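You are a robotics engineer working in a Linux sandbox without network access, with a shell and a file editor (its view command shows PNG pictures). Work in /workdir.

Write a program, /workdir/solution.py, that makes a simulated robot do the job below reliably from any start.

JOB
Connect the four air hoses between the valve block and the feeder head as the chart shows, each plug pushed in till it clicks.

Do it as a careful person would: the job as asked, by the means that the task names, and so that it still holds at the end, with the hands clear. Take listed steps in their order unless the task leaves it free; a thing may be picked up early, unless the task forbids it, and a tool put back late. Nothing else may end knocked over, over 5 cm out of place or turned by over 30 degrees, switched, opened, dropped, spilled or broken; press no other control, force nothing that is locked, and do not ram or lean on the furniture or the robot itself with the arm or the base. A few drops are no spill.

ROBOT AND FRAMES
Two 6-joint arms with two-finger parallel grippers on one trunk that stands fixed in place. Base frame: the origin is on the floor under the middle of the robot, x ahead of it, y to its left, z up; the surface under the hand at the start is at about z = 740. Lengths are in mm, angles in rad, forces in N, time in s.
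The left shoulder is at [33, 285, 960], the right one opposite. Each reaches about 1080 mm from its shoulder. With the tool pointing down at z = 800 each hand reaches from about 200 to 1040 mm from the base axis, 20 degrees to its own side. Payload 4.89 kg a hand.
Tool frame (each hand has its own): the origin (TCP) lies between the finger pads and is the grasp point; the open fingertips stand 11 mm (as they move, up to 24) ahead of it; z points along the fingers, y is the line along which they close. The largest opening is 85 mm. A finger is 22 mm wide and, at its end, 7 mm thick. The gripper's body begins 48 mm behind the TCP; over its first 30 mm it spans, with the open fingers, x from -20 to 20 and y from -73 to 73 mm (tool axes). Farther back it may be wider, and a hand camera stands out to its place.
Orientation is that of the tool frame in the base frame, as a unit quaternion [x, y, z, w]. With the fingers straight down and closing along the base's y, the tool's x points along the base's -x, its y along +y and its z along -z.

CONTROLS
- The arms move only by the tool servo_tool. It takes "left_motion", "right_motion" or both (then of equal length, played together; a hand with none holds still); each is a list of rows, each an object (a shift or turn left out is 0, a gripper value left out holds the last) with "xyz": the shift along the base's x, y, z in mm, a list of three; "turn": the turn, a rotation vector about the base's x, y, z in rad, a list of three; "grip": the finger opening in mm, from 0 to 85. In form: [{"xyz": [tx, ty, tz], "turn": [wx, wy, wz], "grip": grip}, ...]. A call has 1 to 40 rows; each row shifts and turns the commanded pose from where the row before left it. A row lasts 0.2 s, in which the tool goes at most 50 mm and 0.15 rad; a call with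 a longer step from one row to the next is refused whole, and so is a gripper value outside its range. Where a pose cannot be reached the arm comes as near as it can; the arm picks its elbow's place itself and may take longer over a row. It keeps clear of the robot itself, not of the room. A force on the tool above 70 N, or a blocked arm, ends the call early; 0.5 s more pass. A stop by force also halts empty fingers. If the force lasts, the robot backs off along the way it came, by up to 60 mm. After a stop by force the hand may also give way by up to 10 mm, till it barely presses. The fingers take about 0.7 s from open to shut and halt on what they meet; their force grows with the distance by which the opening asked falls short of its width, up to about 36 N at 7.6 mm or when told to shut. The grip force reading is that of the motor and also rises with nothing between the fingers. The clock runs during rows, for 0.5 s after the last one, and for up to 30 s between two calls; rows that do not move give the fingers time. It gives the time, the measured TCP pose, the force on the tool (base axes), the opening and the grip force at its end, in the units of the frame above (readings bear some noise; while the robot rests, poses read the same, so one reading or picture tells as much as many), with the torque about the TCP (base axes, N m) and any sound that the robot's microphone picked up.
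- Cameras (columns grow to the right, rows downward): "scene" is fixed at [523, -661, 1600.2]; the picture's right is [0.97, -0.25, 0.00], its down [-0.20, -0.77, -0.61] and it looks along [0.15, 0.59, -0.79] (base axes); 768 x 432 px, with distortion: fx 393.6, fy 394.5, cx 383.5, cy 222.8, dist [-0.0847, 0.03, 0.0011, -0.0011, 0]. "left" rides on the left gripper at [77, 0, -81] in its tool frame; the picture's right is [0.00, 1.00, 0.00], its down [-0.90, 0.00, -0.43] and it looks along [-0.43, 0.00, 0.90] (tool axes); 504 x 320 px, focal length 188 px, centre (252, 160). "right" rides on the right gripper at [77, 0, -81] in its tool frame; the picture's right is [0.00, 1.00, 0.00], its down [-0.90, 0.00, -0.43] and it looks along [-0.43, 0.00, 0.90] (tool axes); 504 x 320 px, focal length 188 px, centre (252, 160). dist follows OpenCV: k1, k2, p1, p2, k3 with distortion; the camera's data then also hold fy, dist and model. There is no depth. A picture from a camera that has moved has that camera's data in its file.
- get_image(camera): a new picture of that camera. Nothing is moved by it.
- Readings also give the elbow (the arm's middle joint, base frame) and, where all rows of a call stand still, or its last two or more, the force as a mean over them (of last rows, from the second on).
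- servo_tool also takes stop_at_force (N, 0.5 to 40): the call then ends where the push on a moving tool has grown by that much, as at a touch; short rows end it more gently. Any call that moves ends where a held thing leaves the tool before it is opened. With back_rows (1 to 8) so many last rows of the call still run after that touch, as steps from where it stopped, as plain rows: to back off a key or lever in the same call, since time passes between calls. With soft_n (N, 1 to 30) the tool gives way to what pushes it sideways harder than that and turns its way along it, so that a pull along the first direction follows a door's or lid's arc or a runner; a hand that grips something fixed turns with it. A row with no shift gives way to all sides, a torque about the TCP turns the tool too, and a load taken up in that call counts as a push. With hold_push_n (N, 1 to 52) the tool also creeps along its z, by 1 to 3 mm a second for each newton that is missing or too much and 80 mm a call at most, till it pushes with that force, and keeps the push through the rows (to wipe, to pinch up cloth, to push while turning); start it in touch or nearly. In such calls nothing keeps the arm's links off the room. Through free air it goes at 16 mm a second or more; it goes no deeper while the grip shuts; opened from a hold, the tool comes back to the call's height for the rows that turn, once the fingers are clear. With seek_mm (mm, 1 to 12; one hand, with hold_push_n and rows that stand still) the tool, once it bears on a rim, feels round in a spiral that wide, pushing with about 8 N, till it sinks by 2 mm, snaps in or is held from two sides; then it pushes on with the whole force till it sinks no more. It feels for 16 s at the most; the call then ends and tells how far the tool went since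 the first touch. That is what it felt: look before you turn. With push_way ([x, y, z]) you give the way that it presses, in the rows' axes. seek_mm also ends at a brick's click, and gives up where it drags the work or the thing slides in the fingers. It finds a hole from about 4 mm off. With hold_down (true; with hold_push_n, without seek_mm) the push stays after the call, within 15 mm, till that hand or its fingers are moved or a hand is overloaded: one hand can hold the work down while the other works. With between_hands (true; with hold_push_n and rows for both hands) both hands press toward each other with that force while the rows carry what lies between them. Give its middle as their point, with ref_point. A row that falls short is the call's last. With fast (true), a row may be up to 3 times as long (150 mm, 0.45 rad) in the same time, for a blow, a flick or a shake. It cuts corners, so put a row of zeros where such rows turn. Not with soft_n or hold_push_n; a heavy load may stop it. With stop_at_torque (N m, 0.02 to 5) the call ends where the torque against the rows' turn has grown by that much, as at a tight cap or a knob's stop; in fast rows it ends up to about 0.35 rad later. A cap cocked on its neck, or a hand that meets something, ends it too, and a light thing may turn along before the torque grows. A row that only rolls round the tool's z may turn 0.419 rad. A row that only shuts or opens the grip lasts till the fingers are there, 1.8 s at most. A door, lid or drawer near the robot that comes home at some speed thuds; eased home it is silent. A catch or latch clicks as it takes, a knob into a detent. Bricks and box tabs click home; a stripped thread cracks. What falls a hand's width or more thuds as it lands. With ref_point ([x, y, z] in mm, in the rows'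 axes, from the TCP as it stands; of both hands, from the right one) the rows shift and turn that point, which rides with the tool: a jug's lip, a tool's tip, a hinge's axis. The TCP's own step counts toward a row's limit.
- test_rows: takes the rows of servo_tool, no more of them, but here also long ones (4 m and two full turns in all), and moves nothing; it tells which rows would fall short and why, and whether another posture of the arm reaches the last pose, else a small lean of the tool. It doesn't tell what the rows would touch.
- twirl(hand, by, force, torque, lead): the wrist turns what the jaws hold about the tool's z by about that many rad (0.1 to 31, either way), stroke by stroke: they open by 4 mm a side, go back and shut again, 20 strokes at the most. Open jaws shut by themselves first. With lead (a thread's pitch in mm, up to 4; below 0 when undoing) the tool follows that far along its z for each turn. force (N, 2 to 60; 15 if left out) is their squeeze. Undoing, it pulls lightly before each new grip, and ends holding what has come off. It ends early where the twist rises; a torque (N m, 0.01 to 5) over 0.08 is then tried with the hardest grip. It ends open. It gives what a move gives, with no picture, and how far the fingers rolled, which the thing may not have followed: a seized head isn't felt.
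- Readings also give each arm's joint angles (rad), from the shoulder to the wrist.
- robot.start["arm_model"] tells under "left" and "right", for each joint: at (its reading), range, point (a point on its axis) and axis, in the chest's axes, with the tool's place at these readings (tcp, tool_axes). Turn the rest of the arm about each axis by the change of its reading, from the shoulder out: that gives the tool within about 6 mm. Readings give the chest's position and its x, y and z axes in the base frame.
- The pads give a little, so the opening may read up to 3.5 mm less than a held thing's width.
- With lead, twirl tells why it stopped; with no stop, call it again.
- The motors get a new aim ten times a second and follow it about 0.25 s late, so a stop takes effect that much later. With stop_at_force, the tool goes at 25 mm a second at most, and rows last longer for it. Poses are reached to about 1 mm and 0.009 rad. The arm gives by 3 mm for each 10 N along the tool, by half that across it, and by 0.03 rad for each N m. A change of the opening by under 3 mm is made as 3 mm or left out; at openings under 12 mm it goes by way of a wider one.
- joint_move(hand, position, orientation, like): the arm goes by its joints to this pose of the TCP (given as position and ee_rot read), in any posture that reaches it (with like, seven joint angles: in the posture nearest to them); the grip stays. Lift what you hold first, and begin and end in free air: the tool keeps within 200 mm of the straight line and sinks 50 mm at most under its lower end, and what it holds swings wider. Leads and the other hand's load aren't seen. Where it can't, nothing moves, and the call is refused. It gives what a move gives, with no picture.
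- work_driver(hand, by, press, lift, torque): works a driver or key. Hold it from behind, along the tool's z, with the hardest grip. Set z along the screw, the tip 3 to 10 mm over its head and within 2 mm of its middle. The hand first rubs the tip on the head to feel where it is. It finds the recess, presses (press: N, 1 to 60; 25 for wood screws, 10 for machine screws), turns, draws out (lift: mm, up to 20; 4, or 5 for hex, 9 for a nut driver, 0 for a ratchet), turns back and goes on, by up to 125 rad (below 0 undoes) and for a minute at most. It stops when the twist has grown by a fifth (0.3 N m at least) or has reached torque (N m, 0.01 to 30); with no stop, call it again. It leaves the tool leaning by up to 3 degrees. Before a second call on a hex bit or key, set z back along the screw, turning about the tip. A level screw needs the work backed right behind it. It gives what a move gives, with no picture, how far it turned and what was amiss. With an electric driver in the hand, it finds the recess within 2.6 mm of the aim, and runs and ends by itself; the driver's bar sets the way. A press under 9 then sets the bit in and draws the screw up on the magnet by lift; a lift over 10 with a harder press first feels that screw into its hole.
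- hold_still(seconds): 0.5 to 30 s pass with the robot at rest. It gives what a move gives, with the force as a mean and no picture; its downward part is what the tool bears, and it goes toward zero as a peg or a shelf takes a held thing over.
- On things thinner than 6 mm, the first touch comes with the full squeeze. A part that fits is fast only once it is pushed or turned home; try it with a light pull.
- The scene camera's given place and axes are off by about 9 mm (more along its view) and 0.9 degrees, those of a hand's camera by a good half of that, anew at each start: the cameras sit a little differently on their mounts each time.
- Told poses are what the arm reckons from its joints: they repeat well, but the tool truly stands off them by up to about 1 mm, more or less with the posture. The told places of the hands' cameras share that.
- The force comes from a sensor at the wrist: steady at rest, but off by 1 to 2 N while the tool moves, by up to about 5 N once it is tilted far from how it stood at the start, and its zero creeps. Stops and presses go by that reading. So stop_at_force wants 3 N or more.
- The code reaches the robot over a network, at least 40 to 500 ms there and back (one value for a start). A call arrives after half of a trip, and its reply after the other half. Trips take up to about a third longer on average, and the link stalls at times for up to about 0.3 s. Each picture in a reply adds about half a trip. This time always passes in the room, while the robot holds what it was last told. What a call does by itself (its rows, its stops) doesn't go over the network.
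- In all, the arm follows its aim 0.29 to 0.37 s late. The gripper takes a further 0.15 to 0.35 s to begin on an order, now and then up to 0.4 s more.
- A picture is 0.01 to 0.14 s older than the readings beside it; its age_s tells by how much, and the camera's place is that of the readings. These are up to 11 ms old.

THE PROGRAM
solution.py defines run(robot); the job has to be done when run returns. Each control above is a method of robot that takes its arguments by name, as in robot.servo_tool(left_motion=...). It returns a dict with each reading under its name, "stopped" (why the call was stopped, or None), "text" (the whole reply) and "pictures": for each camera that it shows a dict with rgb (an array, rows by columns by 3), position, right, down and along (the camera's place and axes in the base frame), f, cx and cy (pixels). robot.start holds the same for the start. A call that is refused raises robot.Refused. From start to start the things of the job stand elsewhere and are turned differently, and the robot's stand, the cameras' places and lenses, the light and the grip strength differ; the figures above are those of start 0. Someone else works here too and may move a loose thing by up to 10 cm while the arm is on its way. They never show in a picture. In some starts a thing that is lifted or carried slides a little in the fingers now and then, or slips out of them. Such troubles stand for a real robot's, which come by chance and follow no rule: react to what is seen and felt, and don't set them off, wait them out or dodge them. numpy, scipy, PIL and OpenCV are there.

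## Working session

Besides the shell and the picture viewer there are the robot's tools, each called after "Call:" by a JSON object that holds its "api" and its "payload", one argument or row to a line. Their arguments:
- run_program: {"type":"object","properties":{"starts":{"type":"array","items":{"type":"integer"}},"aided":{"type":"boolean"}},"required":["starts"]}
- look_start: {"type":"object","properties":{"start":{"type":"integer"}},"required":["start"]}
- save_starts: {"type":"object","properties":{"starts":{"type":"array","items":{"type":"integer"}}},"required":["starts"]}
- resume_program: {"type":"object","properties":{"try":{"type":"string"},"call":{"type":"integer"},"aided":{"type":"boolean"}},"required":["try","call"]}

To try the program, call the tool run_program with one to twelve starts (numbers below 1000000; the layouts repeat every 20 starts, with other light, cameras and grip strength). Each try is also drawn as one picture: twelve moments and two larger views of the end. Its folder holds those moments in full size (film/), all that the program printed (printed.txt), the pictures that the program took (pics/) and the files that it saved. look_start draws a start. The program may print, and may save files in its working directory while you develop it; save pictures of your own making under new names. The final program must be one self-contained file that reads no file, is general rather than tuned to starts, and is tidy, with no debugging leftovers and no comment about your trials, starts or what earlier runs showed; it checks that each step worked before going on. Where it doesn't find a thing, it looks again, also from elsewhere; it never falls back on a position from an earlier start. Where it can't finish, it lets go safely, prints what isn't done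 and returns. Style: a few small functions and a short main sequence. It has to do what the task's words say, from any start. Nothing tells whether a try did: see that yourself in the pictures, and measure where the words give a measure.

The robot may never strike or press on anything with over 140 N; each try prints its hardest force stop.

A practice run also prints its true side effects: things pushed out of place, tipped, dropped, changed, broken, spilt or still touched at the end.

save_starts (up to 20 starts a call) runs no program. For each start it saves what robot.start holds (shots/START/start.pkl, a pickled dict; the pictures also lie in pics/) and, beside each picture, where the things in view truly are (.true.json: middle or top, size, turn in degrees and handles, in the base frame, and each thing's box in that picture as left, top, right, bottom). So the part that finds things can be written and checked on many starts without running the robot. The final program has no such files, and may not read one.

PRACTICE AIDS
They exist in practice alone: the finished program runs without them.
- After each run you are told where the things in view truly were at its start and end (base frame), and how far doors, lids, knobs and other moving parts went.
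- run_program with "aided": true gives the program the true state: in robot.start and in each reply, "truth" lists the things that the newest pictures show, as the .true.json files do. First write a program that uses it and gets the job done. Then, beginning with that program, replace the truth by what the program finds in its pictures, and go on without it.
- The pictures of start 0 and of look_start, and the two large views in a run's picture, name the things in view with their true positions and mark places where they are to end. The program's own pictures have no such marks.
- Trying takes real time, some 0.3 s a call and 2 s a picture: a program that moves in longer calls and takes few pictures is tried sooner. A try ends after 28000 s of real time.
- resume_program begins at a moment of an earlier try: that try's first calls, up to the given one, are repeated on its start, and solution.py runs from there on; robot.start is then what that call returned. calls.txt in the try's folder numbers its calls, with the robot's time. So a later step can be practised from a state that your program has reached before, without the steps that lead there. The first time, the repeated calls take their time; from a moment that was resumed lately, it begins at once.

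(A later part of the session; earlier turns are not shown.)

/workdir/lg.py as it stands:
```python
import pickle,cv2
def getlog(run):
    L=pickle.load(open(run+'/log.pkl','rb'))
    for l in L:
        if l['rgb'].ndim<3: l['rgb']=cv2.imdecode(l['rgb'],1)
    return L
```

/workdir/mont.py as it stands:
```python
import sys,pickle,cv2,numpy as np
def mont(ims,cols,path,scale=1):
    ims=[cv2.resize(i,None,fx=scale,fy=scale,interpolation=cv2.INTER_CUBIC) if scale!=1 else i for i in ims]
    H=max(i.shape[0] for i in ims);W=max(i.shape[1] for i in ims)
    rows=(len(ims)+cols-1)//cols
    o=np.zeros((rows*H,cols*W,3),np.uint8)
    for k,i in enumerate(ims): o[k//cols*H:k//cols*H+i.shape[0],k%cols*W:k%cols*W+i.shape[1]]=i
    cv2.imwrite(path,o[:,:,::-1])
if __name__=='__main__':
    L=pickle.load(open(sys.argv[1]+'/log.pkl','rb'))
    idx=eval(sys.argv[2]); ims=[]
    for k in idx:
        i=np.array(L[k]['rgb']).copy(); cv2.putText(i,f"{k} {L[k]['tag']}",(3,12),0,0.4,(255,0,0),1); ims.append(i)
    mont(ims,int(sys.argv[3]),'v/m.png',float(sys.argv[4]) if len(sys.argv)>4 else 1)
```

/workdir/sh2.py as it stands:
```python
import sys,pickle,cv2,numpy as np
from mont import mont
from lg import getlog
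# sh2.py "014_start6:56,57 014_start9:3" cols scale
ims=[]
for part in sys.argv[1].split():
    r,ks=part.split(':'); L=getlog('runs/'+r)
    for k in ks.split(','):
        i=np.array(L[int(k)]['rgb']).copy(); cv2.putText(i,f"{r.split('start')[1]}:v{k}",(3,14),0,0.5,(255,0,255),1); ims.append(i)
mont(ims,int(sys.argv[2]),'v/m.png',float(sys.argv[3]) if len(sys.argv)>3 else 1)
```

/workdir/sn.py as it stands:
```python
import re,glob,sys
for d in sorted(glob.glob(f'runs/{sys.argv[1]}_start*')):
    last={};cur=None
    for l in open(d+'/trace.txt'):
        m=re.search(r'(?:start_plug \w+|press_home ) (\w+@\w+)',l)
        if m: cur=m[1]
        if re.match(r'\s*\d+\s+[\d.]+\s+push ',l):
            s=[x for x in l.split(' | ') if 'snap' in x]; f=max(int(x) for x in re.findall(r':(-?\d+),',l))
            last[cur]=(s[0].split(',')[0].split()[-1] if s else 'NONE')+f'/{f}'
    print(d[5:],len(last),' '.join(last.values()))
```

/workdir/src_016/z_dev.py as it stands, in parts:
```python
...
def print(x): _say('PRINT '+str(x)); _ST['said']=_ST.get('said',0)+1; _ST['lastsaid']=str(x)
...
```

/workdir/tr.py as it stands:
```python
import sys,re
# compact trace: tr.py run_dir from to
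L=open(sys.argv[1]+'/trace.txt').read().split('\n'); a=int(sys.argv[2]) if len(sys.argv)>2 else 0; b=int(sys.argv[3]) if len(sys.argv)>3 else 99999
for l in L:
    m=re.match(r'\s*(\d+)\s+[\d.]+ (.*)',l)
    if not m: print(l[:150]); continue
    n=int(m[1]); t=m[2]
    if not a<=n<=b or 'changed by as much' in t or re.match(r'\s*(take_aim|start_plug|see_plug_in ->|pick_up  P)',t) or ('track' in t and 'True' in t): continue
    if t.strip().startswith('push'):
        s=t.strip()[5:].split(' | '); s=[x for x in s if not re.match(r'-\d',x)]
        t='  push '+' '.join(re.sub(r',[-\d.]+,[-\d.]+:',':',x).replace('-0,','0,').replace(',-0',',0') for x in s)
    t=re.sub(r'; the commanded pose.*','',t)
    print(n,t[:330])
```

Call:
{"api": "run_program", "payload": {
  "starts": [200,201,202,205,206,209,210,218,217,208,219,214]
}}

```text
start 200: the program ran to its end; ended at 940 s after 509 calls; force stops 0; side effects: none; picture: runs/017_start200/film.png
truly, at the start (base frame, mm): red hose middle [652.0, 181.0, 746.0]; red plug middle [689.0, 46.0, 747.0], turned 169.0 degrees; red plug middle [590.0, 64.0, 747.0], turned 169.0 degrees; yellow hose middle [580.0, -433.0, 743.0]; yellow plug middle [678.0, -335.0, 747.0], turned -67.0 degrees; yellow plug middle [718.0, -427.0, 747.0], turned -66.0 degrees; blue hose middle [609.0, 238.0, 743.0]; blue plug middle [689.0, 350.0, 747.0], turned -57.0 degrees; blue plug middle [744.0, 266.0, 747.0], turned -57.0 degrees; green hose middle [549.0, -201.0, 743.0]; green plug middle [540.0, -63.0, 747.0], turned -17.0 degrees; green plug middle [635.0, -93.0, 747.0], turned -17.0 degrees; feeder head middle [749.0, -157.0, 805.0], turned -117.0 degrees; valve block middle [773.0, 95.0, 801.0], turned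 -80.0 degrees
truly, at the end (base frame, mm): red hose middle [600.0, 21.0, 764.0]; red plug middle [711.0, 154.0, 788.0], turned -79.0 degrees; red plug middle [714.0, -114.0, 788.0], turned -116.0 degrees; yellow hose middle [623.0, 20.0, 773.0]; yellow plug middle [733.0, -73.0, 788.0], turned -116.0 degrees; yellow plug middle [719.0, 108.0, 788.0], turned -79.0 degrees; blue hose middle [612.0, -51.0, 781.0]; blue plug middle [675.0, -197.0, 788.0], turned -117.0 degrees; blue plug middle [728.0, 63.0, 788.0], turned -79.0 degrees; green hose middle [595.0, -48.0, 763.0]; green plug middle [734.0, 18.0, 788.0], turned -80.0 degrees; green plug middle [695.0, -156.0, 788.0], turned -116.0 degrees
1 All four hoses are connected.

start 201: the program ran to its end; ended at 2774 s after 1683 calls; force stops 0; side effects: none; picture: runs/017_start201/film.png
truly, at the start (base frame, mm): red hose middle [525.0, 312.0, 743.0]; red plug middle [534.0, 174.0, 747.0], turned 163.0 degrees; red plug middle [439.0, 204.0, 747.0], turned 163.0 degrees; yellow hose middle [658.0, -195.0, 743.0]; yellow plug middle [795.0, -211.0, 747.0], turned -118.0 degrees; yellow plug middle [748.0, -299.0, 747.0], turned -118.0 degrees; blue hose middle [627.0, 469.0, 743.0]; blue plug middle [732.0, 558.0, 747.0], turned -71.0 degrees; blue plug middle [764.0, 463.0, 747.0], turned -71.0 degrees; green hose middle [503.0, -151.0, 743.0]; green plug middle [462.0, -20.0, 747.0], turned -4.0 degrees; green plug middle [561.0, -26.0, 747.0], turned -4.0 degrees; valve block middle [683.0, 250.0, 801.0], turned -75.0 degrees; feeder head middle [703.0, 13.0, 805.0], turned -117.0 degrees
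truly, at the end (base frame, mm): red hose middle [531.0, 174.0, 763.0]; red plug middle [618.0, 304.0, 788.0], turned -75.0 degrees; red plug middle [669.0, 56.0, 788.0], turned -117.0 degrees; yellow hose middle [559.0, 164.0, 777.0]; yellow plug middle [690.0, 97.0, 788.0], turned -117.0 degrees; yellow plug middle [629.0, 259.0, 788.0], turned -75.0 degrees; blue hose middle [546.0, 102.0, 769.0]; blue plug middle [627.0, -25.0, 788.0], turned -118.0 degrees; blue plug middle [640.0, 214.0, 788.0], turned -74.0 degrees; green hose middle [528.0, 102.0, 763.0]; green plug middle [653.0, 171.0, 788.0], turned -76.0 degrees; green plug middle [647.0, 15.0, 788.0], turned -117.0 degrees
8 All four hoses are connected.

start 202: the program ran to its end; ended at 839 s after 484 calls; force stops 0; side effects: none; picture: runs/017_start202/film.png
truly, at the start (base frame, mm): red hose middle [465.0, 86.0, 743.0]; red plug middle [522.0, -40.0, 747.0], turned -177.0 degrees; red plug middle [423.0, -45.0, 747.0], turned -177.0 degrees; yellow hose middle [458.0, -446.0, 743.0]; yellow plug middle [578.0, -379.0, 747.0], turned -82.0 degrees; yellow plug middle [592.0, -478.0, 747.0], turned -82.0 degrees; blue hose middle [658.0, 272.0, 743.0]; blue plug middle [796.0, 267.0, 747.0], turned -113.0 degrees; blue plug middle [757.0, 175.0, 747.0], turned -113.0 degrees; green hose middle [528.0, -283.0, 743.0]; green plug middle [438.0, -179.0, 747.0], turned 20.0 degrees; green plug middle [532.0, -145.0, 747.0], turned 20.0 degrees; valve block middle [631.0, 24.0, 801.0], turned -80.0 degrees; feeder head middle [655.0, -197.0, 805.0], turned -90.0 degrees; hose chart middle [869.0, -103.0, 873.0], turned -85.0 degrees
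truly, at the end (base frame, mm): red hose middle [476.0, -70.0, 764.0]; red plug middle [568.0, 83.0, 788.0], turned -78.0 degrees; red plug middle [604.0, -174.0, 788.0], turned -91.0 degrees; yellow hose middle [487.0, -61.0, 772.0]; yellow plug middle [605.0, -128.0, 788.0], turned -91.0 degrees; yellow plug middle [578.0, 38.0, 788.0], turned -79.0 degrees; blue hose middle [496.0, -141.0, 782.0]; blue plug middle [603.0, -265.0, 788.0], turned -92.0 degrees; blue plug middle [585.0, -8.0, 788.0], turned -79.0 degrees; green hose middle [480.0, -114.0, 766.0]; green plug middle [593.0, -52.0, 788.0], turned -80.0 degrees; green plug middle [604.0, -219.0, 788.0], turned -91.0 degrees
1 All four hoses are connected.

start 205: the program ran to its end; ended at 811 s after 445 calls; force stops 0; side effects: none; picture: runs/017_start205/film.png
truly, at the start (base frame, mm): red hose middle [551.0, 297.0, 743.0]; red plug middle [630.0, 184.0, 747.0], turned -166.0 degrees; red plug middle [533.0, 161.0, 747.0], turned -166.0 degrees; yellow hose middle [689.0, -330.0, 743.0]; yellow plug middle [765.0, -215.0, 747.0], turned -55.0 degrees; yellow plug middle [823.0, -296.0, 747.0], turned -54.0 degrees; blue hose middle [750.0, 427.0, 743.0]; blue plug middle [869.0, 496.0, 747.0], turned -81.0 degrees; blue plug middle [885.0, 398.0, 747.0], turned -81.0 degrees; green hose middle [569.0, -135.0, 743.0]; green plug middle [526.0, -4.0, 747.0], turned -3.0 degrees; green plug middle [626.0, -9.0, 747.0], turned -3.0 degrees; valve block middle [785.0, 262.0, 801.0], turned -70.0 degrees; feeder head middle [770.0, 21.0, 805.0], turned -85.0 degrees
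truly, at the end (base frame, mm): red hose middle [604.0, 160.0, 764.0]; red plug middle [713.0, 308.0, 788.0], turned -69.0 degrees; red plug middle [717.0, 40.0, 788.0], turned -86.0 degrees; yellow hose middle [622.0, 169.0, 767.0]; yellow plug middle [713.0, 86.0, 788.0], turned -86.0 degrees; yellow plug middle [729.0, 265.0, 788.0], turned -68.0 degrees; blue hose middle [642.0, 84.0, 774.0]; blue plug middle [725.0, -51.0, 788.0], turned -87.0 degrees; blue plug middle [745.0, 222.0, 788.0], turned -68.0 degrees; green hose middle [622.0, 68.0, 765.0]; green plug middle [761.0, 179.0, 788.0], turned -69.0 degrees; green plug middle [721.0, -6.0, 788.0], turned -85.0 degrees
1 All four hoses are connected.

start 206: the program ran to its end; ended at 1060 s after 608 calls; force stops 0; side effects: none; picture: runs/017_start206/film.png
truly, at the start (base frame, mm): red hose middle [685.0, 304.0, 744.0]; red plug middle [692.0, 164.0, 747.0], turned 163.0 degrees; red plug middle [602.0, 198.0, 748.0], turned 163.0 degrees; yellow hose middle [795.0, -289.0, 743.0]; yellow plug middle [908.0, -210.0, 747.0], turned -76.0 degrees; yellow plug middle [931.0, -307.0, 747.0], turned -76.0 degrees; blue hose middle [642.0, 336.0, 744.0]; blue plug middle [739.0, 435.0, 747.0], turned -65.0 degrees; blue plug middle [780.0, 344.0, 748.0], turned -66.0 degrees; green hose middle [592.0, -175.0, 743.0]; green plug middle [594.0, -37.0, 747.0], turned -22.0 degrees; green plug middle [687.0, -75.0, 747.0], turned -22.0 degrees
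truly, at the end (base frame, mm): red hose middle [683.0, 116.0, 767.0]; red plug middle [771.0, 253.0, 788.0], turned -77.0 degrees; red plug middle [814.0, 6.0, 788.0], turned -123.0 degrees; yellow hose middle [707.0, 128.0, 773.0]; yellow plug middle [838.0, 45.0, 788.0], turned -122.0 degrees; yellow plug middle [780.0, 208.0, 788.0], turned -78.0 degrees; blue hose middle [684.0, 58.0, 772.0]; blue plug middle [789.0, 162.0, 788.0], turned -77.0 degrees; blue plug middle [764.0, -71.0, 788.0], turned -105.0 degrees; green hose middle [674.0, 35.0, 763.0]; green plug middle [798.0, 118.0, 788.0], turned -78.0 degrees; green plug middle [789.0, -33.0, 788.0], turned -122.0 degrees
2 All four hoses are connected.

start 209: the program ran to its end; ended at 2789 s after 1333 calls; force stops 0; side effects: none; picture: runs/017_start209/film.png
truly, at the start (base frame, mm): red hose middle [378.0, 240.0, 743.0]; red plug middle [479.0, 147.0, 747.0], turned -154.0 degrees; red plug middle [389.0, 103.0, 747.0], turned -154.0 degrees; yellow hose middle [539.0, -272.0, 743.0]; yellow plug middle [677.0, -273.0, 747.0], turned -111.0 degrees; yellow plug middle [641.0, -366.0, 747.0], turned -111.0 degrees; blue hose middle [617.0, 497.0, 743.0]; blue plug middle [755.0, 491.0, 747.0], turned -113.0 degrees; blue plug middle [715.0, 400.0, 747.0], turned -113.0 degrees; green hose middle [527.0, -36.0, 743.0]; green plug middle [463.0, 68.0, 747.0], turned 24.0 degrees; green plug middle [554.0, 109.0, 747.0], turned 24.0 degrees; valve block middle [651.0, 206.0, 801.0], turned -82.0 degrees; feeder head middle [635.0, -39.0, 805.0], turned -118.0 degrees; hose chart middle [868.0, -24.0, 873.0], turned -82.0 degrees
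truly, at the end (base frame, mm): red hose middle [490.0, 129.0, 758.0]; red plug middle [591.0, 267.0, 788.0], turned -82.0 degrees; red plug middle [601.0, 5.0, 788.0], turned -118.0 degrees; yellow hose middle [509.0, 130.0, 776.0]; yellow plug middle [623.0, 46.0, 788.0], turned -118.0 degrees; yellow plug middle [597.0, 221.0, 788.0], turned -81.0 degrees; blue hose middle [480.0, 60.0, 780.0]; blue plug middle [558.0, -76.0, 788.0], turned -119.0 degrees; blue plug middle [603.0, 175.0, 788.0], turned -81.0 degrees; green hose middle [485.0, 97.0, 766.0]; green plug middle [610.0, 130.0, 788.0], turned -82.0 degrees; green plug middle [580.0, -35.0, 788.0], turned -119.0 degrees
28 All four hoses are connected.

start 210: the program ran to its end; ended at 3538 s after 2056 calls; force stops 0; side effects: none; picture: runs/017_start210/film.png
truly, at the start (base frame, mm): red hose middle [566.0, 234.0, 743.0]; red plug middle [585.0, 98.0, 747.0], turned 167.0 degrees; red plug middle [488.0, 121.0, 747.0], turned 167.0 degrees; yellow hose middle [612.0, -225.0, 745.0]; yellow plug middle [745.0, -236.0, 747.0], turned -117.0 degrees; yellow plug middle [716.0, -315.0, 748.0], turned -111.0 degrees; blue hose middle [653.0, 381.0, 743.0]; blue plug middle [784.0, 424.0, 747.0], turned -93.0 degrees; blue plug middle [778.0, 324.0, 747.0], turned -93.0 degrees; green hose middle [612.0, -247.0, 744.0]; green plug middle [512.0, -156.0, 748.0], turned 27.0 degrees; green plug middle [590.0, -112.0, 748.0], turned 28.0 degrees; feeder head middle [774.0, -82.0, 805.0], turned -85.0 degrees; valve block middle [662.0, 93.0, 801.0], turned -90.0 degrees
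truly, at the end (base frame, mm): red hose middle [568.0, 4.0, 763.0]; red plug middle [610.0, 162.0, 788.0], turned -88.0 degrees; red plug middle [725.0, -109.0, 788.0], turned -86.0 degrees; yellow hose middle [571.0, -6.0, 780.0]; yellow plug middle [721.0, -63.0, 788.0], turned -85.0 degrees; yellow plug middle [610.0, 116.0, 788.0], turned -88.0 degrees; blue hose middle [557.0, -83.0, 762.0]; blue plug middle [707.0, -192.0, 748.0], turned 76.0 degrees; blue plug middle [611.0, 70.0, 788.0], turned -88.0 degrees; green hose middle [560.0, -96.0, 761.0]; green plug middle [611.0, 24.0, 788.0], turned -89.0 degrees; green plug middle [730.0, -155.0, 788.0], turned -85.0 degrees
2 Not done: blue hose at FOOT

start 218: the program ran to its end; ended at 881 s after 485 calls; force stops 0; side effects: none; picture: runs/017_start218/film.png
truly, at the start (base frame, mm): red hose middle [510.0, 94.0, 743.0]; red plug middle [597.0, -21.0, 747.0], turned -171.0 degrees; red plug middle [498.0, -37.0, 747.0], turned -171.0 degrees; yellow hose middle [577.0, -251.0, 743.0]; yellow plug middle [715.0, -247.0, 747.0], turned -110.0 degrees; yellow plug middle [682.0, -341.0, 747.0], turned -110.0 degrees; blue hose middle [616.0, 420.0, 743.0]; blue plug middle [752.0, 395.0, 747.0], turned -122.0 degrees; blue plug middle [699.0, 310.0, 747.0], turned -122.0 degrees; green hose middle [567.0, -61.0, 743.0]; green plug middle [481.0, 53.0, 747.0], turned 10.0 degrees; green plug middle [580.0, 70.0, 747.0], turned 10.0 degrees; feeder head middle [716.0, -101.0, 805.0], turned -93.0 degrees; valve block middle [689.0, 152.0, 801.0], turned -63.0 degrees
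truly, at the end (base frame, mm): red hose middle [533.0, 26.0, 764.0]; red plug middle [613.0, 191.0, 788.0], turned -63.0 degrees; red plug middle [667.0, -75.0, 788.0], turned -94.0 degrees; yellow hose middle [552.0, 40.0, 768.0]; yellow plug middle [669.0, -30.0, 788.0], turned -94.0 degrees; yellow plug middle [633.0, 150.0, 788.0], turned -63.0 degrees; blue hose middle [563.0, -38.0, 779.0]; blue plug middle [662.0, -167.0, 788.0], turned -94.0 degrees; blue plug middle [654.0, 108.0, 788.0], turned -62.0 degrees; green hose middle [559.0, -15.0, 759.0]; green plug middle [675.0, 68.0, 788.0], turned 116.0 degrees; green plug middle [664.0, -122.0, 788.0], turned 87.0 degrees
1 All four hoses are connected.

start 217: the program ran to its end; ended at 1336 s after 708 calls; force stops 0; side effects: none; picture: runs/017_start217/film.png
truly, at the start (base frame, mm): red hose middle [560.0, 157.0, 743.0]; red plug middle [583.0, 21.0, 747.0], turned 168.0 degrees; red plug middle [485.0, 41.0, 747.0], turned 168.0 degrees; yellow hose middle [561.0, -275.0, 743.0]; yellow plug middle [693.0, -236.0, 747.0], turned -95.0 degrees; yellow plug middle [685.0, -336.0, 747.0], turned -95.0 degrees; blue hose middle [539.0, 353.0, 743.0]; blue plug middle [662.0, 415.0, 747.0], turned -84.0 degrees; blue plug middle [672.0, 315.0, 747.0], turned -84.0 degrees; green hose middle [522.0, -6.0, 743.0]; green plug middle [480.0, 117.0, 747.0], turned 5.0 degrees; green plug middle [580.0, 126.0, 747.0], turned 5.0 degrees; valve block middle [677.0, 179.0, 801.0], turned -72.0 degrees; feeder head middle [701.0, -45.0, 805.0], turned -93.0 degrees; hose chart middle [921.0, 128.0, 873.0], turned -96.0 degrees
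truly, at the end (base frame, mm): red hose middle [518.0, 84.0, 763.0]; red plug middle [610.0, 228.0, 788.0], turned -69.0 degrees; red plug middle [652.0, -19.0, 788.0], turned -93.0 degrees; yellow hose middle [536.0, 89.0, 768.0]; yellow plug middle [654.0, 27.0, 788.0], turned -93.0 degrees; yellow plug middle [627.0, 185.0, 787.0], turned -70.0 degrees; blue hose middle [547.0, 10.0, 783.0]; blue plug middle [647.0, -111.0, 788.0], turned -94.0 degrees; blue plug middle [642.0, 141.0, 788.0], turned -69.0 degrees; green hose middle [552.0, 19.0, 767.0]; green plug middle [658.0, 98.0, 788.0], turned -68.0 degrees; green plug middle [649.0, -65.0, 788.0], turned -94.0 degrees
2 All four hoses are connected.

start 208: the program ran to its end; ended at 1248 s after 701 calls; force stops 0; side effects: none; picture: runs/017_start208/film.png
truly, at the start (base frame, mm): red hose middle [568.0, 291.0, 743.0]; red plug middle [627.0, 166.0, 747.0], turned -176.0 degrees; red plug middle [527.0, 159.0, 747.0], turned -176.0 degrees; yellow hose middle [744.0, -250.0, 745.0]; yellow plug middle [875.0, -207.0, 747.0], turned -92.0 degrees; yellow plug middle [870.0, -306.0, 747.0], turned -92.0 degrees; blue hose middle [622.0, 520.0, 743.0]; blue plug middle [760.0, 521.0, 747.0], turned -111.0 degrees; blue plug middle [724.0, 427.0, 747.0], turned -111.0 degrees; green hose middle [640.0, -152.0, 745.0]; green plug middle [572.0, -32.0, 747.0], turned 9.0 degrees; green plug middle [671.0, -17.0, 747.0], turned 7.0 degrees; valve block middle [711.0, 245.0, 801.0], turned -88.0 degrees; feeder head middle [759.0, 19.0, 805.0], turned -83.0 degrees
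truly, at the end (base frame, mm): red hose middle [580.0, 153.0, 762.0]; red plug middle [659.0, 312.0, 788.0], turned -87.0 degrees; red plug middle [706.0, 36.0, 787.0], turned -84.0 degrees; yellow hose middle [583.0, 151.0, 770.0]; yellow plug middle [660.0, 266.0, 788.0], turned -87.0 degrees; yellow plug middle [701.0, 82.0, 788.0], turned -85.0 degrees; blue hose middle [598.0, 72.0, 780.0]; blue plug middle [716.0, -55.0, 788.0], turned -85.0 degrees; blue plug middle [661.0, 221.0, 788.0], turned -88.0 degrees; green hose middle [578.0, 106.0, 762.0]; green plug middle [663.0, 175.0, 788.0], turned -89.0 degrees; green plug middle [711.0, -10.0, 788.0], turned -84.0 degrees
4 All four hoses are connected.

start 219: the program ran to its end; ended at 903 s after 480 calls; force stops 0; side effects: none; picture: runs/017_start219/film.png
truly, at the start (base frame, mm): red hose middle [607.0, 250.0, 743.0]; red plug middle [631.0, 114.0, 747.0], turned 169.0 degrees; red plug middle [532.0, 134.0, 747.0], turned 169.0 degrees; yellow hose middle [523.0, -162.0, 745.0]; yellow plug middle [657.0, -202.0, 747.0], turned -128.0 degrees; yellow plug middle [592.0, -280.0, 748.0], turned -128.0 degrees; blue hose middle [684.0, 349.0, 745.0]; blue plug middle [816.0, 388.0, 747.0], turned -93.0 degrees; blue plug middle [808.0, 298.0, 747.0], turned -93.0 degrees; green hose middle [504.0, -149.0, 746.0]; green plug middle [545.0, -25.0, 748.0], turned -39.0 degrees; green plug middle [604.0, -59.0, 748.0], turned -27.0 degrees; valve block middle [773.0, 135.0, 801.0], turned -91.0 degrees; feeder head middle [770.0, -98.0, 805.0], turned -100.0 degrees
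truly, at the end (base frame, mm): red hose middle [613.0, 74.0, 763.0]; red plug middle [723.0, 205.0, 788.0], turned -91.0 degrees; red plug middle [722.0, -67.0, 788.0], turned -101.0 degrees; yellow hose middle [616.0, 34.0, 779.0]; yellow plug middle [730.0, -22.0, 788.0], turned -99.0 degrees; yellow plug middle [723.0, 159.0, 788.0], turned -91.0 degrees; blue hose middle [622.0, -8.0, 778.0]; blue plug middle [707.0, -157.0, 788.0], turned -101.0 degrees; blue plug middle [721.0, 113.0, 788.0], turned -90.0 degrees; green hose middle [599.0, 4.0, 767.0]; green plug middle [721.0, 67.0, 788.0], turned -91.0 degrees; green plug middle [715.0, -112.0, 788.0], turned -101.0 degrees
1 All four hoses are connected.

start 214: the program ran to its end; ended at 914 s after 538 calls; force stops 0; side effects: none; picture: runs/017_start214/film.png
truly, at the start (base frame, mm): red hose middle [556.0, 186.0, 746.0]; red plug middle [634.0, 67.0, 747.0], turned -163.0 degrees; red plug middle [543.0, 56.0, 747.0], turned -164.0 degrees; yellow hose middle [720.0, -403.0, 743.0]; yellow plug middle [801.0, -291.0, 747.0], turned -57.0 degrees; yellow plug middle [855.0, -375.0, 747.0], turned -57.0 degrees; blue hose middle [560.0, 324.0, 745.0]; blue plug middle [685.0, 396.0, 747.0], turned -82.0 degrees; blue plug middle [687.0, 299.0, 748.0], turned -75.0 degrees; green hose middle [511.0, -228.0, 743.0]; green plug middle [530.0, -92.0, 747.0], turned -29.0 degrees; green plug middle [617.0, -141.0, 747.0], turned -29.0 degrees; valve block middle [719.0, 97.0, 801.0], turned -88.0 degrees; feeder head middle [746.0, -151.0, 805.0], turned -101.0 degrees
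truly, at the end (base frame, mm): red hose middle [574.0, 21.0, 764.0]; red plug middle [665.0, 164.0, 788.0], turned -87.0 degrees; red plug middle [700.0, -118.0, 788.0], turned -102.0 degrees; yellow hose middle [587.0, 14.0, 777.0]; yellow plug middle [709.0, -73.0, 788.0], turned -102.0 degrees; yellow plug middle [667.0, 118.0, 788.0], turned -87.0 degrees; blue hose middle [580.0, -59.0, 777.0]; blue plug middle [683.0, -208.0, 788.0], turned -103.0 degrees; blue plug middle [669.0, 72.0, 788.0], turned -86.0 degrees; green hose middle [561.0, -80.0, 763.0]; green plug middle [671.0, 26.0, 788.0], turned -87.0 degrees; green plug middle [691.0, -163.0, 788.0], turned -101.0 degrees
2 All four hoses are connected.
```

```bash
cd /workdir && python3 sn.py 017; cat > ov.sh <<'E'
r=$1; shift
for s in $@; do echo "== $s"; python3 tr.py runs/${r}_start$s | awk '/connect  /{if(l)print l; l=$1" "$3":"} /plan G/{l=l" "(($0~/True/)?"T":"f")} /lay_down  /{l=l"L"} /press_home  /{l=l"P"} /PRINT/{l=l"!"} END{print l}' | grep -v ":$" | cut -c1-120; done
E
sh ov.sh 017 201 209 210; python3 tr.py runs/017_start206 | awk '/connect  blue/{f=1} /connect  yellow/{f=0} f' | grep -v -E "^[0-9]+ *fit" | tail -12 | cut -c1-420
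```

```text
017_start200 8 10.5/14 11.8/19 11.5/15 13.0/18 15.1/24 17.1/26 10.4/12 12.6/12
017_start201 8 14.8/27 10.8/15 10.2/14 11.0/9 10.1/16 10.1/13 13.9/20 14.5/24
017_start202 8 11.0/11 9.6/15 12.1/11 13.8/10 11.7/16 13.3/9 13.8/24 12.2/22
017_start205 8 11.4/13 11.2/13 11.1/9 12.3/9 12.0/18 12.1/14 10.7/12 11.8/11
017_start206 8 10.5/19 14.0/26 11.9/10 12.8/18 11.2/18 10.2/22 14.2/17 11.9/22
017_start208 8 12.2/15 12.6/11 11.2/12 9.3/16 10.1/18 10.2/19 13.0/23 11.1/18
017_start209 8 15.1/30 10.5/9 11.1/10 10.8/10 10.5/12 12.3/13 10.3/9 11.7/21
017_start210 8 12.9/17 10.9/10 11.4/17 11.9/12 12.2/17 NONE/1 10.3/17 10.3/19
017_start214 8 12.2/12 12.3/11 12.3/11 12.0/18 11.3/18 12.0/17 12.8/18 11.9/20
017_start217 8 12.1/12 11.9/24 11.2/21 10.1/16 11.1/22 12.5/12 12.6/22 12.5/11
017_start218 8 15.6/13 13.0/19 12.5/16 13.3/9 10.9/9 11.6/10 13.0/18 12.8/13
017_start219 8 12.0/19 11.0/15 12.6/12 14.0/18 13.0/22 11.0/16 11.0/13 11.3/17
== 201
28 red: TP fL T
188 green: T TL TL T
346 blue: T T
435 yellow: TP T!L fL TL fL T!L fL T!L fL T!L T!L T!L fL
1591 yellow: TP!
== 209
28 red: TP T
151 green: fL T fL fL fL fL fL!! fL!! fL!
529 blue: T T
618 yellow: T T
726 green: fL fL fL fL fL fL fL fL f! f! f! f! fL fL
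1179 green: f! fL TP
1317 yellow:!
== 210
28 red: T TL T
162 green: T fL T
278 blue: T TPPPPPPPPPPPP
831 yellow: fL T T
960 blue: fL TPPPPPPPPPPPP
1511 blue: fL TPPPPPPPPPPPP
2040 yellow:!
382  pick_up -> G(left [47.0, -15.0, -0.0] o24.0 False w14.8)
382  lay_down  left blue arr
383   free_spot -> P(667.5,259.3,758.2 y47.3 p-8.3 s0.00)
399  pick_up   blue@FOOT
399   plan G(left [60.0, 0.0, 15.0] o24.0 True w85.2) at [-2.0, -0.0, -0.0] dyaw 0 hose8
406   touch_down -> 0.35
407  pick_up -> G(left [60.0, 0.0, 15.0] o24.0 True w14.8)
407  bring_to  left blue@FOOT
429   push 1.0:0,0,0 1.4:3,-1,0 2.1:3,-1,0 3.2:7,0,1 5.3:6,-1,1 6.5:7,0,1 6.8:9,1,0 7.5:12,-1,1 8.1:15,0,2 8.7:20,1,2 8.7:-3,-1,-3
432  press_home  blue@FOOT
446   hold_block right 3
454   push 6.4:0,0,0 6.4:3,1,0 6.4:10,0,1 6.4:14,1,2 6.5:18,0,1 7.1:22,0,1 10.2:20,1,1snap 10.2:-3,-1,-4
```

```bash
cd /workdir && grep -E "^ *(3[3-9][0-9]|4[0-2][0-9]) " runs/017_start210/trace.txt | cut -c1-300 | head -34; python3 tr.py runs/017_start210 960 1085 | cut -c1-260 | head -24
```

```text
 331  586.7  fit [v70 v71] P(602.4,306.7,747.2 y31.7 p3.7 s0.77) moved[0.79, 0.16, -0.21]
 337  591.8  fit [v72 v73 v74] P(602.7,306.7,746.4 y32.9 p3.0 s0.75) moved[0.22, -0.19, -0.77]
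 337  591.8  pick_up   blue@FOOT
 337  591.8   plan G(right [33.0, -0.0, 15.0] o24.0 True w23.6) at [-3.0, -0.0, 1.0] dyaw 0 hose7
 341  607.2   fit [v72 v73 v74 v75] P(602.9,306.5,746.1 y32.6 p2.0 s0.73) moved[0.03, -0.26, -0.34]
 345  614.9   touch_down -> 0.55
 346  616.4  pick_up -> G(right [33.0, -0.0, 15.0] o24.0 True w14.8)
 346  616.4  bring_to  right blue@FOOT
 350  647.2  take_aim right blue@FOOT 0.00
 351  647.2   track B(738.6,-130.7,787.9 y6.1) [v76] True n=5
 351  647.2   fit [v76] P(696.7,-181.3,888.4 y4.0 p-3.5 s0.79) moved[-3.62, 0.24, 0.0]
 354  653.4   track B(738.5,-130.7,788.0 y6.1) [v76 v77] True n=7
 354  653.4  take_aim -> P(745.8,-199.3,788.0 y6.1 p0.0 s0.00)
 354  653.4  start_plug right blue@FOOT P(745.8,-199.3,788.0 y6.1 p0.0 s0.00)
 370  675.9   push -3.9,0.0,0.7:-0,0,0 | -2.5,0.6,0.6:-0,-0,0 | -0.7,-0.3,-0.2:0,-0,-0 | 0.4,0.3,-0.5:0,-0,-0 | 1.9,-0.5,-0.1:-0,0,-0 | 3.6,0.4,0.6:-0,0,-0 | 5.0,1.0,0.4:-0,-0,-0 | 6.4,0.0,0.4:-0,-0,-0 | 7.7,0.5,0.4:-0,0,-0 | 10.1,0.4,0.3:-0,0,0 | 11.2,0.0,0.3:-0,0,0 | 12.5,0.4,0.2:0,1,0 | 13.8,0.6,
 373  679.8  press_home  blue@FOOT
 380  692.5    track B(738.5,-130.8,787.8 y5.6) [v78 v79] True n=7
 380  692.5    fit [v78 v79] P(729.9,-201.1,787.4 y5.7 p-3.6 s0.53) moved[0.5, -0.16, -0.38]
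 380  692.5   see_plug_in -> P(729.9,-201.1,787.4 y5.7 p-3.6 s0.53)
 390  718.1   hold_block right 3
 402  734.3   push 8.8,0.2,0.4:-0,0,0 | 10.2,0.7,0.5:0,0,-0 | 12.3,0.6,0.5:-0,0,-1 | 13.0,0.1,0.3:0,-0,-1 | 14.7,-0.2,0.1:0,0,-1 | 16.3,0.2,-0.4:0,0,-1 | 17.3,0.6,-0.3:1,1,-1 | 19.6,0.5,-1.0:1,1,-1 | 21.1,0.8,-1.1:1,0,-1 | 22.5,1.3,-0.9:0,-0,-1 | 24.1,0.2,-1.3:0,1,-0 | 24.1,0.1,-1.2:0,1,-0
 412  749.0  press_home  blue@FOOT
 418  755.7    track B(738.1,-130.8,787.7 y5.6) [v80 v81] True n=7
 418  755.7    fit [v80 v81] P(728.5,-201.4,787.0 y5.7 p-3.0 s0.54) moved[-0.49, -0.26, -0.67]
 418  755.7   see_plug_in -> P(728.5,-201.4,787.0 y5.7 p-3.0 s0.54)
 428  781.2   hold_block right 3
960 inspect B(738.4,-130.8,787.6 y5.6) {0, 1, 2}
960 connect  red
960 connect  green
960 connect  blue
973  fit [v133 v134] P(722.5,-187.9,746.7 y-10.8 p-0.7 s0.75) moved[-4.56, -0.22, -0.68]
980  fit [v135 v136 v137] P(722.0,-186.7,748.1 y-12.2 p-0.3 s0.82) moved[-0.74, 1.1, 1.4]
980  pick_up   blue@FOOT
980   plan G(right [-10.0, 0.0, -0.0] o24.0 False w84.8) at [-68.0, -1.0, -4.0] dyaw 3 hose7
986   touch_down -> 7.90
987  pick_up -> G(right [-10.0, 0.0, -0.0] o24.0 False w4.1)
987  lay_down  right blue arr
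988   free_spot -> P(674.3,-227.1,758.3 y-12.2 p-0.3 s0.00)
998  fit [v138 v139] P(671.0,-227.7,747.7 y-24.5 p-2.3 s0.81) moved[-2.32, 0.68, 0.29]
1004  fit [v140 v141 v142] P(671.0,-227.6,748.4 y-24.5 p-2.4 s0.78) moved[-0.11, 0.08, 0.68]
1004  pick_up   blue@FOOT
1004   plan G(right [-24.0, 0.0, 15.0] o24.0 True w85.2) at [-2.0, -0.0, -1.0] dyaw 0 hose8
1007   fit [v140 v141 v142 v143] P(671.0,-227.6,748.0 y-24.4 p-3.1 s0.79) moved[0.04, 0.01, -0.36]
1011   touch_down -> 0.55
1012  pick_up -> G(right [-24.0, 0.0, 15.0] o24.0 True w14.8)
1012  bring_to  right blue@FOOT
1015   track B(738.4,-130.8,787.6 y5.6) [v144] False n=3
1015   fit [v144] P(701.5,-180.3,887.7 y4.5 p-4.9 s0.72) moved[0.25, 0.27, 0.0]
1036   push 0.2:0,0,0 1.0:1,0,0 3.2:1,-1,0 4.1:0,0,0 5.8:1,0,0 7.2:1,0,0 9.2:0,0,0 10.3:0,0,0 12.1:1,0,0 13.3:0,0,0 15.6:0,0,0 16.4:0,0,0 16.4:0,0,1
1039  press_home  blue@FOOT
```

```bash
cd /workdir && python3 - <<'E'
from lg import getlog
import numpy as np,cv2
from mont import mont
L=getlog('runs/017_start210'); M=getlog('runs/017_start206')
ims=[L[k]['rgb'].copy() for k in (76,77,78,145)]+[M[-3]['rgb'],M[-1]['rgb']]
mont(ims,3,'v/m.png',1)
E
```

```text
(no output)
```

View /workdir/v/m.png

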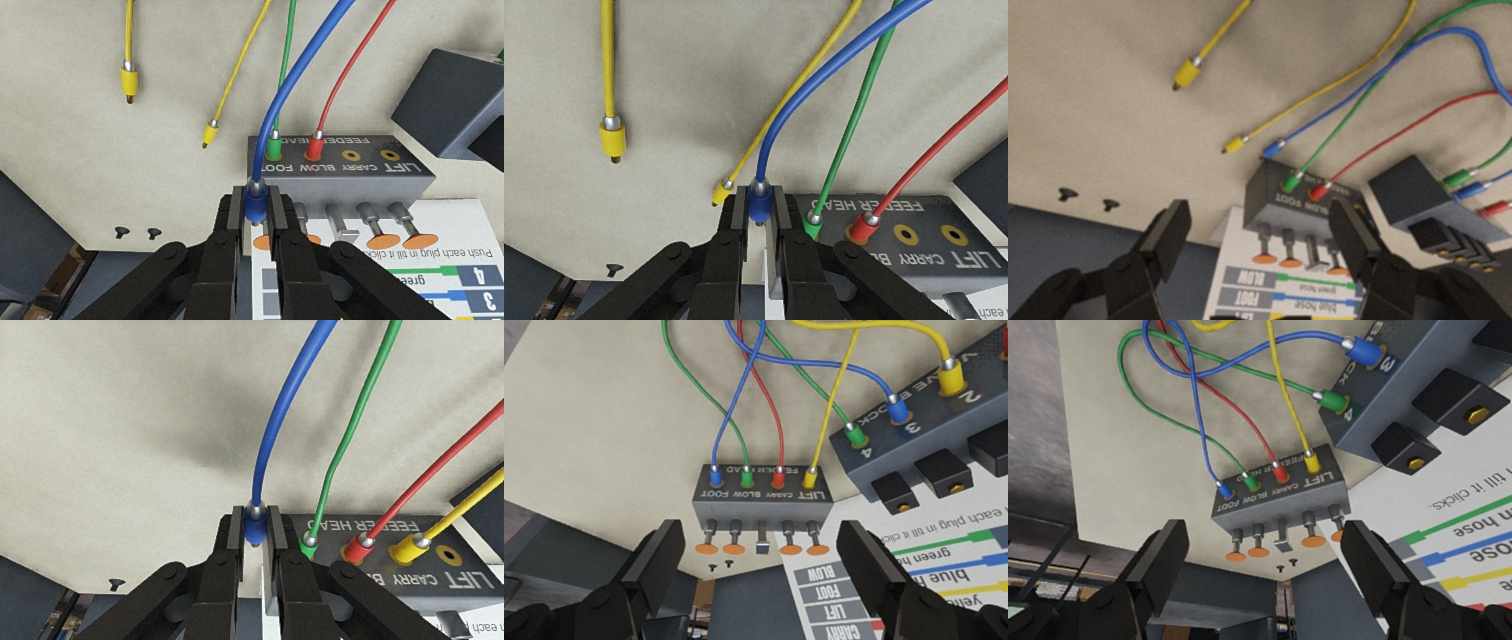

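```bash
cd /workdir && python3 tr.py runs/017_start201 188 300 | grep -v -E "^[0-9]+ *(fit|inspect|touch)" | cut -c1-150 | head -20; python3 tr.py runs/017_start201 500 900 | grep -v -E "^[0-9]+ *(inspect|touch|let_go|PRINT|fit .v[0-9]+ v)" | cut -c1-200 | head -34
```

```text
188 connect  green
200  pick_up   green@4
200   plan G(left [87.0, 0.0, 15.0] o24.0 True w23.5) at [-3.0, -0.0, 0.0] dyaw 0 hose8
209  pick_up -> G(left [87.0, 0.0, 15.0] o24.0 True w14.8)
209  bring_to  left green@4
225   push 0.6:5,2,1 1.1:7,0,1 2.8:9,0,2 2.8:1,0,0
243   push 0.6:5,0,-1 1.5:5,1,0 3.4:4,0,-1 4.5:6,1,1 4.9:8,1,1 5.4:11,0,0 6.1:12,-1,0 7.1:14,1,2 8.8:14,0,0 10.2:14,0,1snap 10.3:2,-1,-3
258  pick_up   green@BLOW
258   plan G(left [-19.0, 0.0, 15.0] o24.0 True w23.5) at [-2.0, 0.0, 0.0] dyaw 0 hose7
267  pick_up -> G(left [-19.0, 0.0, 15.0] o24.0 False w14.8)
267  lay_down  left green arr
268   free_spot -> P(570.3,-1.7,757.8 y-18.8 p1.0 s0.00)
285  pick_up   green@BLOW
285   plan G(left [-25.0, 0.0, 15.0] o24.0 True w25.5) at [-3.0, -0.0, 1.0] dyaw 0 hose8
294  pick_up -> G(left [-25.0, 0.0, 15.0] o24.0 False w14.8)
294  lay_down  left green arr
295   free_spot -> P(555.7,-27.2,756.5 y-25.3 p-0.0 s0.00)

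508   push 8.1:0,0,0 8.2:4,0,1 8.2:7,1,1 8.2:14,1,1 8.4:19,0,0 8.6:20,2,0 12.4:19,0,1 13.9:18,1,0snap 13.9:0,-1,-2
529  pick_up   yellow@2
529   plan G(left [-46.0, 0.0, 15.0] o27.0 True w23.5) at [-2.0, -0.0, 0.0] dyaw 10 hose8
538  pick_up -> G(left [-46.0, 0.0, 15.0] o27.0 True w14.8)
538  bring_to  left yellow@2
541   track B(645.1,239.3,787.7 y15.0) [v97] False n=3
541   fit [v97] P(600.6,227.6,887.4 y16.6 p-1.7 s0.79) moved[-4.26, 0.2, 0.0]
553   push 
565   push 1.5:7,1,1 2.3:7,0,-1 2.8:10,2,2 2.8:1,-1,-1
573   push 
583   push 
591   push 
599   push 
607   push 
614   push 
622   push 
630   push 
638   push 
638   !! start_plug: the plug does not find the hole
638   lay_down  left yellow
638    free_spot -> P(520.9,274.9,784.6 y14.8 p0.3 s0.00)
668  pick_up   yellow@2
668   plan G(left [85.0, 0.0, -0.0] o27.0 False w85.1) at [-1.0, -0.0, -5.0] dyaw 10 hose8
676  pick_up -> G(left [85.0, 0.0, -0.0] o27.0 False w14.8)
676  lay_down  left yellow arr
677   free_spot -> P(496.1,305.8,757.9 y76.1 p-14.0 s0.00)
693  pick_up   yellow@2
693   plan G(left [83.0, 0.0, 15.0] o24.0 True w85.1) at [-2.0, 0.0, -2.0] dyaw 0 hose8
701  pick_up -> G(left [83.0, 0.0, 15.0] o24.0 True w14.8)
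701  bring_to  left yellow@2
704   fit [v117] P(599.1,227.4,887.6 y16.4 p-1.9 s0.69) moved[-6.25, 0.23, -0.02]
718   push 0.2:5,1,0 1.0:7,0,0 1.3:10,0,1 1.3:0,0,-1
732   push 1.1:2,3,-2 1.4:4,2,0 1.9:7,0,0 2.2:9,2,1 2.2:1,0,-1
735     . left [602.7, 251.8, 800.7] F[-1.5, -0.7, 0.9] w14.8 stopped in row 1 (left hand): GUARD
```

```bash
cd /workdir && grep -E "^ *(267|294|553|565|573|583|591|718|732) .*(push|fit)" runs/017_start201/trace.txt | cut -c14-330;  grep -E "^ *(26[0-7]|28[6-9]|29[0-4]) .*(fit|touch)" runs/017_start201/trace.txt | cut -c14-130; python3 tr.py runs/017_start201 900 1700 | grep -E "push|fit .v[0-9]+\]" | cut -c1-160 | grep -v "push $" | head -30; python3 sh2.py "017_start201:97,98,118" 3
```

```text
 push -4.4,-0.8,0.6:-0,0,0 | -3.4,0.4,1.1:2,1,1 | -3.1,0.7,1.2:6,2,3 | -1.6,0.7,1.2:4,0,1 | -0.9,0.9,0.9:6,-1,1 | -0.3,0.9,1.2:9,1,1 | -0.3,0.9,1.2:0,1,-1
 push -4.9,0.4,0.6:-0,0,0 | -3.0,0.5,-0.5:2,-0,-0 | -2.8,0.6,-0.6:4,1,1 | -1.4,0.8,-0.5:6,0,-1 | -1.2,0.8,-0.5:7,-0,-1 | 1.5,1.1,-0.8:7,1,1 | 2.3,1.0,-0.7:7,-0,-1 | 2.8,1.0,-0.7:10,2,2 | 2.8,0.9,-0.6:1,-1,-1
 push -5.0,-0.2,-0.3:-0,0,0 | -5.0,-0.2,-0.3:2,1,-1 | -5.0,-0.2,-0.3:8,1,2 | -5.0,-0.1,-0.4:10,-0,1 | -5.1,-0.1,-0.2:2,-1,-2
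 push -4.0,-0.9,0.3:-0,0,0 | -3.5,-0.7,0.3:4,-2,2 | -1.5,-0.9,0.9:5,-1,2 | -1.5,-0.9,0.9:7,-2,2 | -0.6,-0.9,1.1:8,-1,1 | -0.0,-0.9,0.9:10,-2,2 | -0.1,-0.9,0.8:1,-1,-1
 push -4.9,-0.2,-0.2:-0,0,0 | -4.9,-0.1,-0.2:4,-0,1 | -4.9,-0.2,-0.2:7,1,2 | -4.8,-0.2,-0.2:11,0,1 | -4.9,-0.1,0.5:1,0,0
 push -5.1,0.5,0.5:-0,0,0 | -4.8,0.7,0.5:3,2,0 | -3.1,0.7,0.2:2,2,-1 | -2.4,0.9,0.3:4,1,-0 | -0.5,1.0,-0.2:4,1,-1 | 0.2,1.2,-0.1:5,1,-0 | 1.0,1.2,-0.3:7,0,0 | 1.3,1.2,-0.3:10,-0,1 | 1.3,1.1,-0.2:-0,-0,-1
 push -5.6,0.4,-0.7:-0,0,0 | -4.9,0.6,-1.3:1,3,-0 | -4.5,0.8,-1.5:4,4,-2 | -2.2,1.1,-0.9:3,2,-1 | -0.1,1.0,-1.0:1,0,-0 | 1.1,1.0,-0.7:2,3,-2 | 1.4,1.1,-0.6:4,2,-0 | 1.9,1.2,-0.7:7,0,0 | 2.2,1.0,-0.8:9,2,1 | 2.2,1.0,-0.7:1,-0,-1
 fit [v47 v48 v49 v50] P(610.1,-17.7,747.7 y-18.8 p0.9 s0.78) moved[-0.05, 0.1, 0.24]
 touch_down -> 1.85
 fit [v53 v54 v55 v56] P(571.8,-3.3,747.0 y-25.3 p0.1 s0.76) moved[-0.03, 0.27, 0.44]
 touch_down -> 1.85
969   fit [v156] P(600.3,227.8,887.4 y15.8 p-0.3 s0.76) moved[-5.07, 0.25, -0.01]
983   push 1.5:5,1,0 2.5:6,0,0 3.0:9,0,0 2.9:1,-1,-1
995   push 0.9:7,1,-1 2.5:7,1,-1 3.1:10,1,0 3.2:-1,-2,-2
1014   push 1.5:7,-1,1 2.3:6,0,1 3.2:11,2,2 3.2:0,0,0
1137   fit [v176] P(601.2,227.6,887.4 y16.2 p-0.6 s0.73) moved[-4.03, 0.31, -0.02]
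1151   push 1.2:7,1,2 2.3:7,0,1 2.9:10,0,0 2.9:0,0,-3
1164   push 1.1:6,1,0 2.1:6,0,-2 3.0:11,0,1 3.0:1,-1,-1
1183   push 1.9:6,0,2 2.6:7,1,0 3.1:11,1,1 3.1:-1,-2,-2
1278   fit [v190] P(600.7,227.1,887.9 y16.1 p-2.3 s0.73) moved[-5.39, 0.05, -0.04]
1292   push 1.3:8,0,2 2.1:7,-1,-1 2.7:11,-1,0 2.7:1,-1,0
1304   push 1.1:6,0,-1 2.2:7,1,0 2.7:10,0,1 2.7:1,0,-2
1324   push 1.7:4,0,0 2.2:6,1,0 2.9:10,1,1 2.9:2,0,0
1359   push 1.7:4,0,-1 2.3:7,0,0 2.6:10,0,1 2.7:1,0,-1
1426   fit [v204] P(601.6,227.8,888.2 y16.0 p-1.4 s0.73) moved[-4.21, 0.42, -0.01]
1440   push 1.4:6,0,0 2.5:7,1,1 2.9:10,0,0 2.9:0,0,-1
1452   push 2.0:6,2,0 2.7:7,2,-1 3.5:10,0,1 3.5:-1,-2,-1
1464   push 1.7:8,0,1 2.8:9,1,1 2.8:0,-1,-1
1476   push 0.1:7,0,2 1.6:6,1,0 2.3:6,-1,0 3.3:10,0,1 3.3:1,0,0
1613   fit [v230] P(601.1,228.0,886.5 y16.6 p-1.3 s0.75) moved[-5.47, 0.22, -0.01]
1631   push 1.1:5,0,1 2.4:6,0,1 3.1:8,1,2 3.5:12,1,0 4.1:16,0,2 4.1:17,0,1 5.2:20,-1,1 5.1:-1,-1,-3
1659   push 7.8:0,0,0 7.8:3,-1,0 7.9:9,-2,1 8.0:13,-1,1 8.0:15,0,0 8.1:18,-1,1 9.6:20,0,1 9.9:24,0,1 14.5:23,0,1snap 14.5:-3,4,-3
```

View /workdir/v/m.png

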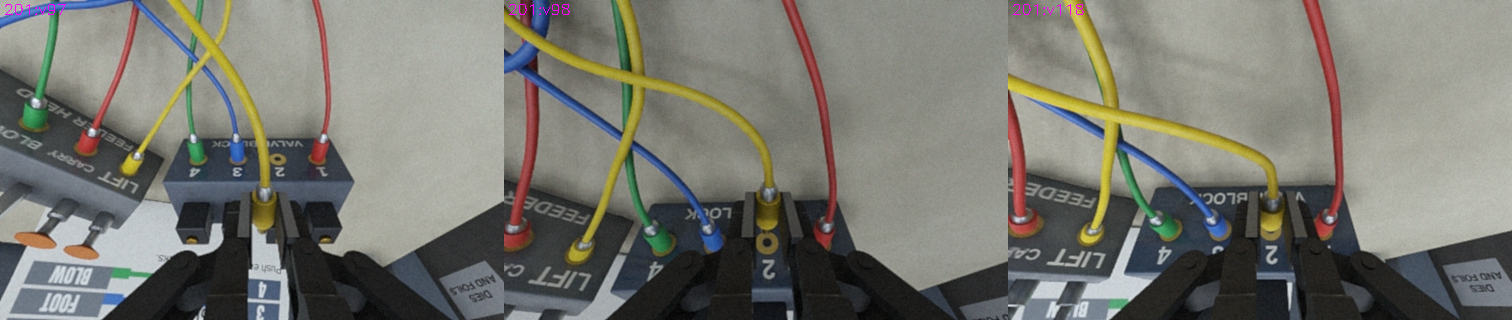

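```bash
cd /workdir && cat > ih.py <<'E'
import re,glob,sys,collections,numpy as np
for r in sys.argv[1:]:
  S=collections.defaultdict(list)
  for d in sorted(glob.glob(f'runs/{r}_start*')):
    for l in open(d+'/trace.txt'):
        m=re.search(r'take_aim \w+ (\w+)@',l)
        if m: col=m[1]
        m=re.search(r'fit \[v(\d+)\] .*moved\[([-\d.]+),.*err\[([-\d.]+), ([-\d.]+), ([-\d.]+)\] dy([-\d.]+)',l)
        if m: S[col].append((float(m[3])+(5 if abs(float(m[6]))>90 else 0),float(m[2]),d[-3:]+':'+m[1]))
  for c,v in S.items():
    e=np.array([x[0] for x in v]); print(r,c,len(v),np.percentile(e,[0,10,50,90,100]).round(1),[x for x in v if abs(x[0])>2.5][:6])
E
python3 ih.py 014 016; grep -h -E "see_plug_in ->" runs/01[67]_start*/trace.txt | sed -E 's/.* s([0-9.]+)\)/\1/' | sort -n | uniq -c | tr '\n' ' '
```

```text
014 red 16 [-2.7 -2.1 -1.1 -0.1  2.4] [(-2.67, -2.43, 'rt5:19')]
014 green 16 [-2.8 -2.5 -1.8  0.3  1.8] [(-2.78, -2.35, 't10:56'), (-2.6, -2.59, 'rt9:61')]
014 blue 16 [-3.  -2.3 -1.6 -0.5  0.4] [(-3.03, -2.95, 't10:72')]
014 yellow 16 [-3.5 -3.  -1.8 -0.7 -0.3] [(-3.0, -2.26, 'rt2:75'), (-3.53, -2.86, 'rt5:81'), (-2.95, -3.1, 'rt6:139')]
016 red 25 [-4.6 -3.1 -1.4 -0.2  1.3] [(-3.27, -2.71, '112:19'), (-2.77, -3.12, '113:19'), (-3.37, -3.59, '115:19'), (-2.52, -1.91, '115:29'), (-4.6, -4.79, '119:33')]
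016 green 24 [-4.6 -2.3 -1.6  0.   1.7] [(-4.64, -3.91, '114:35')]
016 blue 24 [-4.  -2.9 -1.7 -0.3  0.1] [(-4.05, -3.15, '103:58'), (-2.73, -1.95, '103:68'), (-2.6100000000000003, -1.98, '111:51'), (-2.52, -3.6, '112:57'), (-3.02, -2.55, '112:65'), (-3.37, -2.66, '115:53')]
016 yellow 24 [-5.2 -3.2 -1.7 -0.7  2.1] [(-3.59, -2.39, '107:80'), (-3.05, -1.48, '113:69'), (-3.33, -2.3, '114:69'), (-2.62, -1.53, '115:91'), (-5.18, -5.8, '116:86')]
     28 0.53       8 0.54       3 0.80       9 0.81      20 0.82      14 0.83       5 0.84 
```

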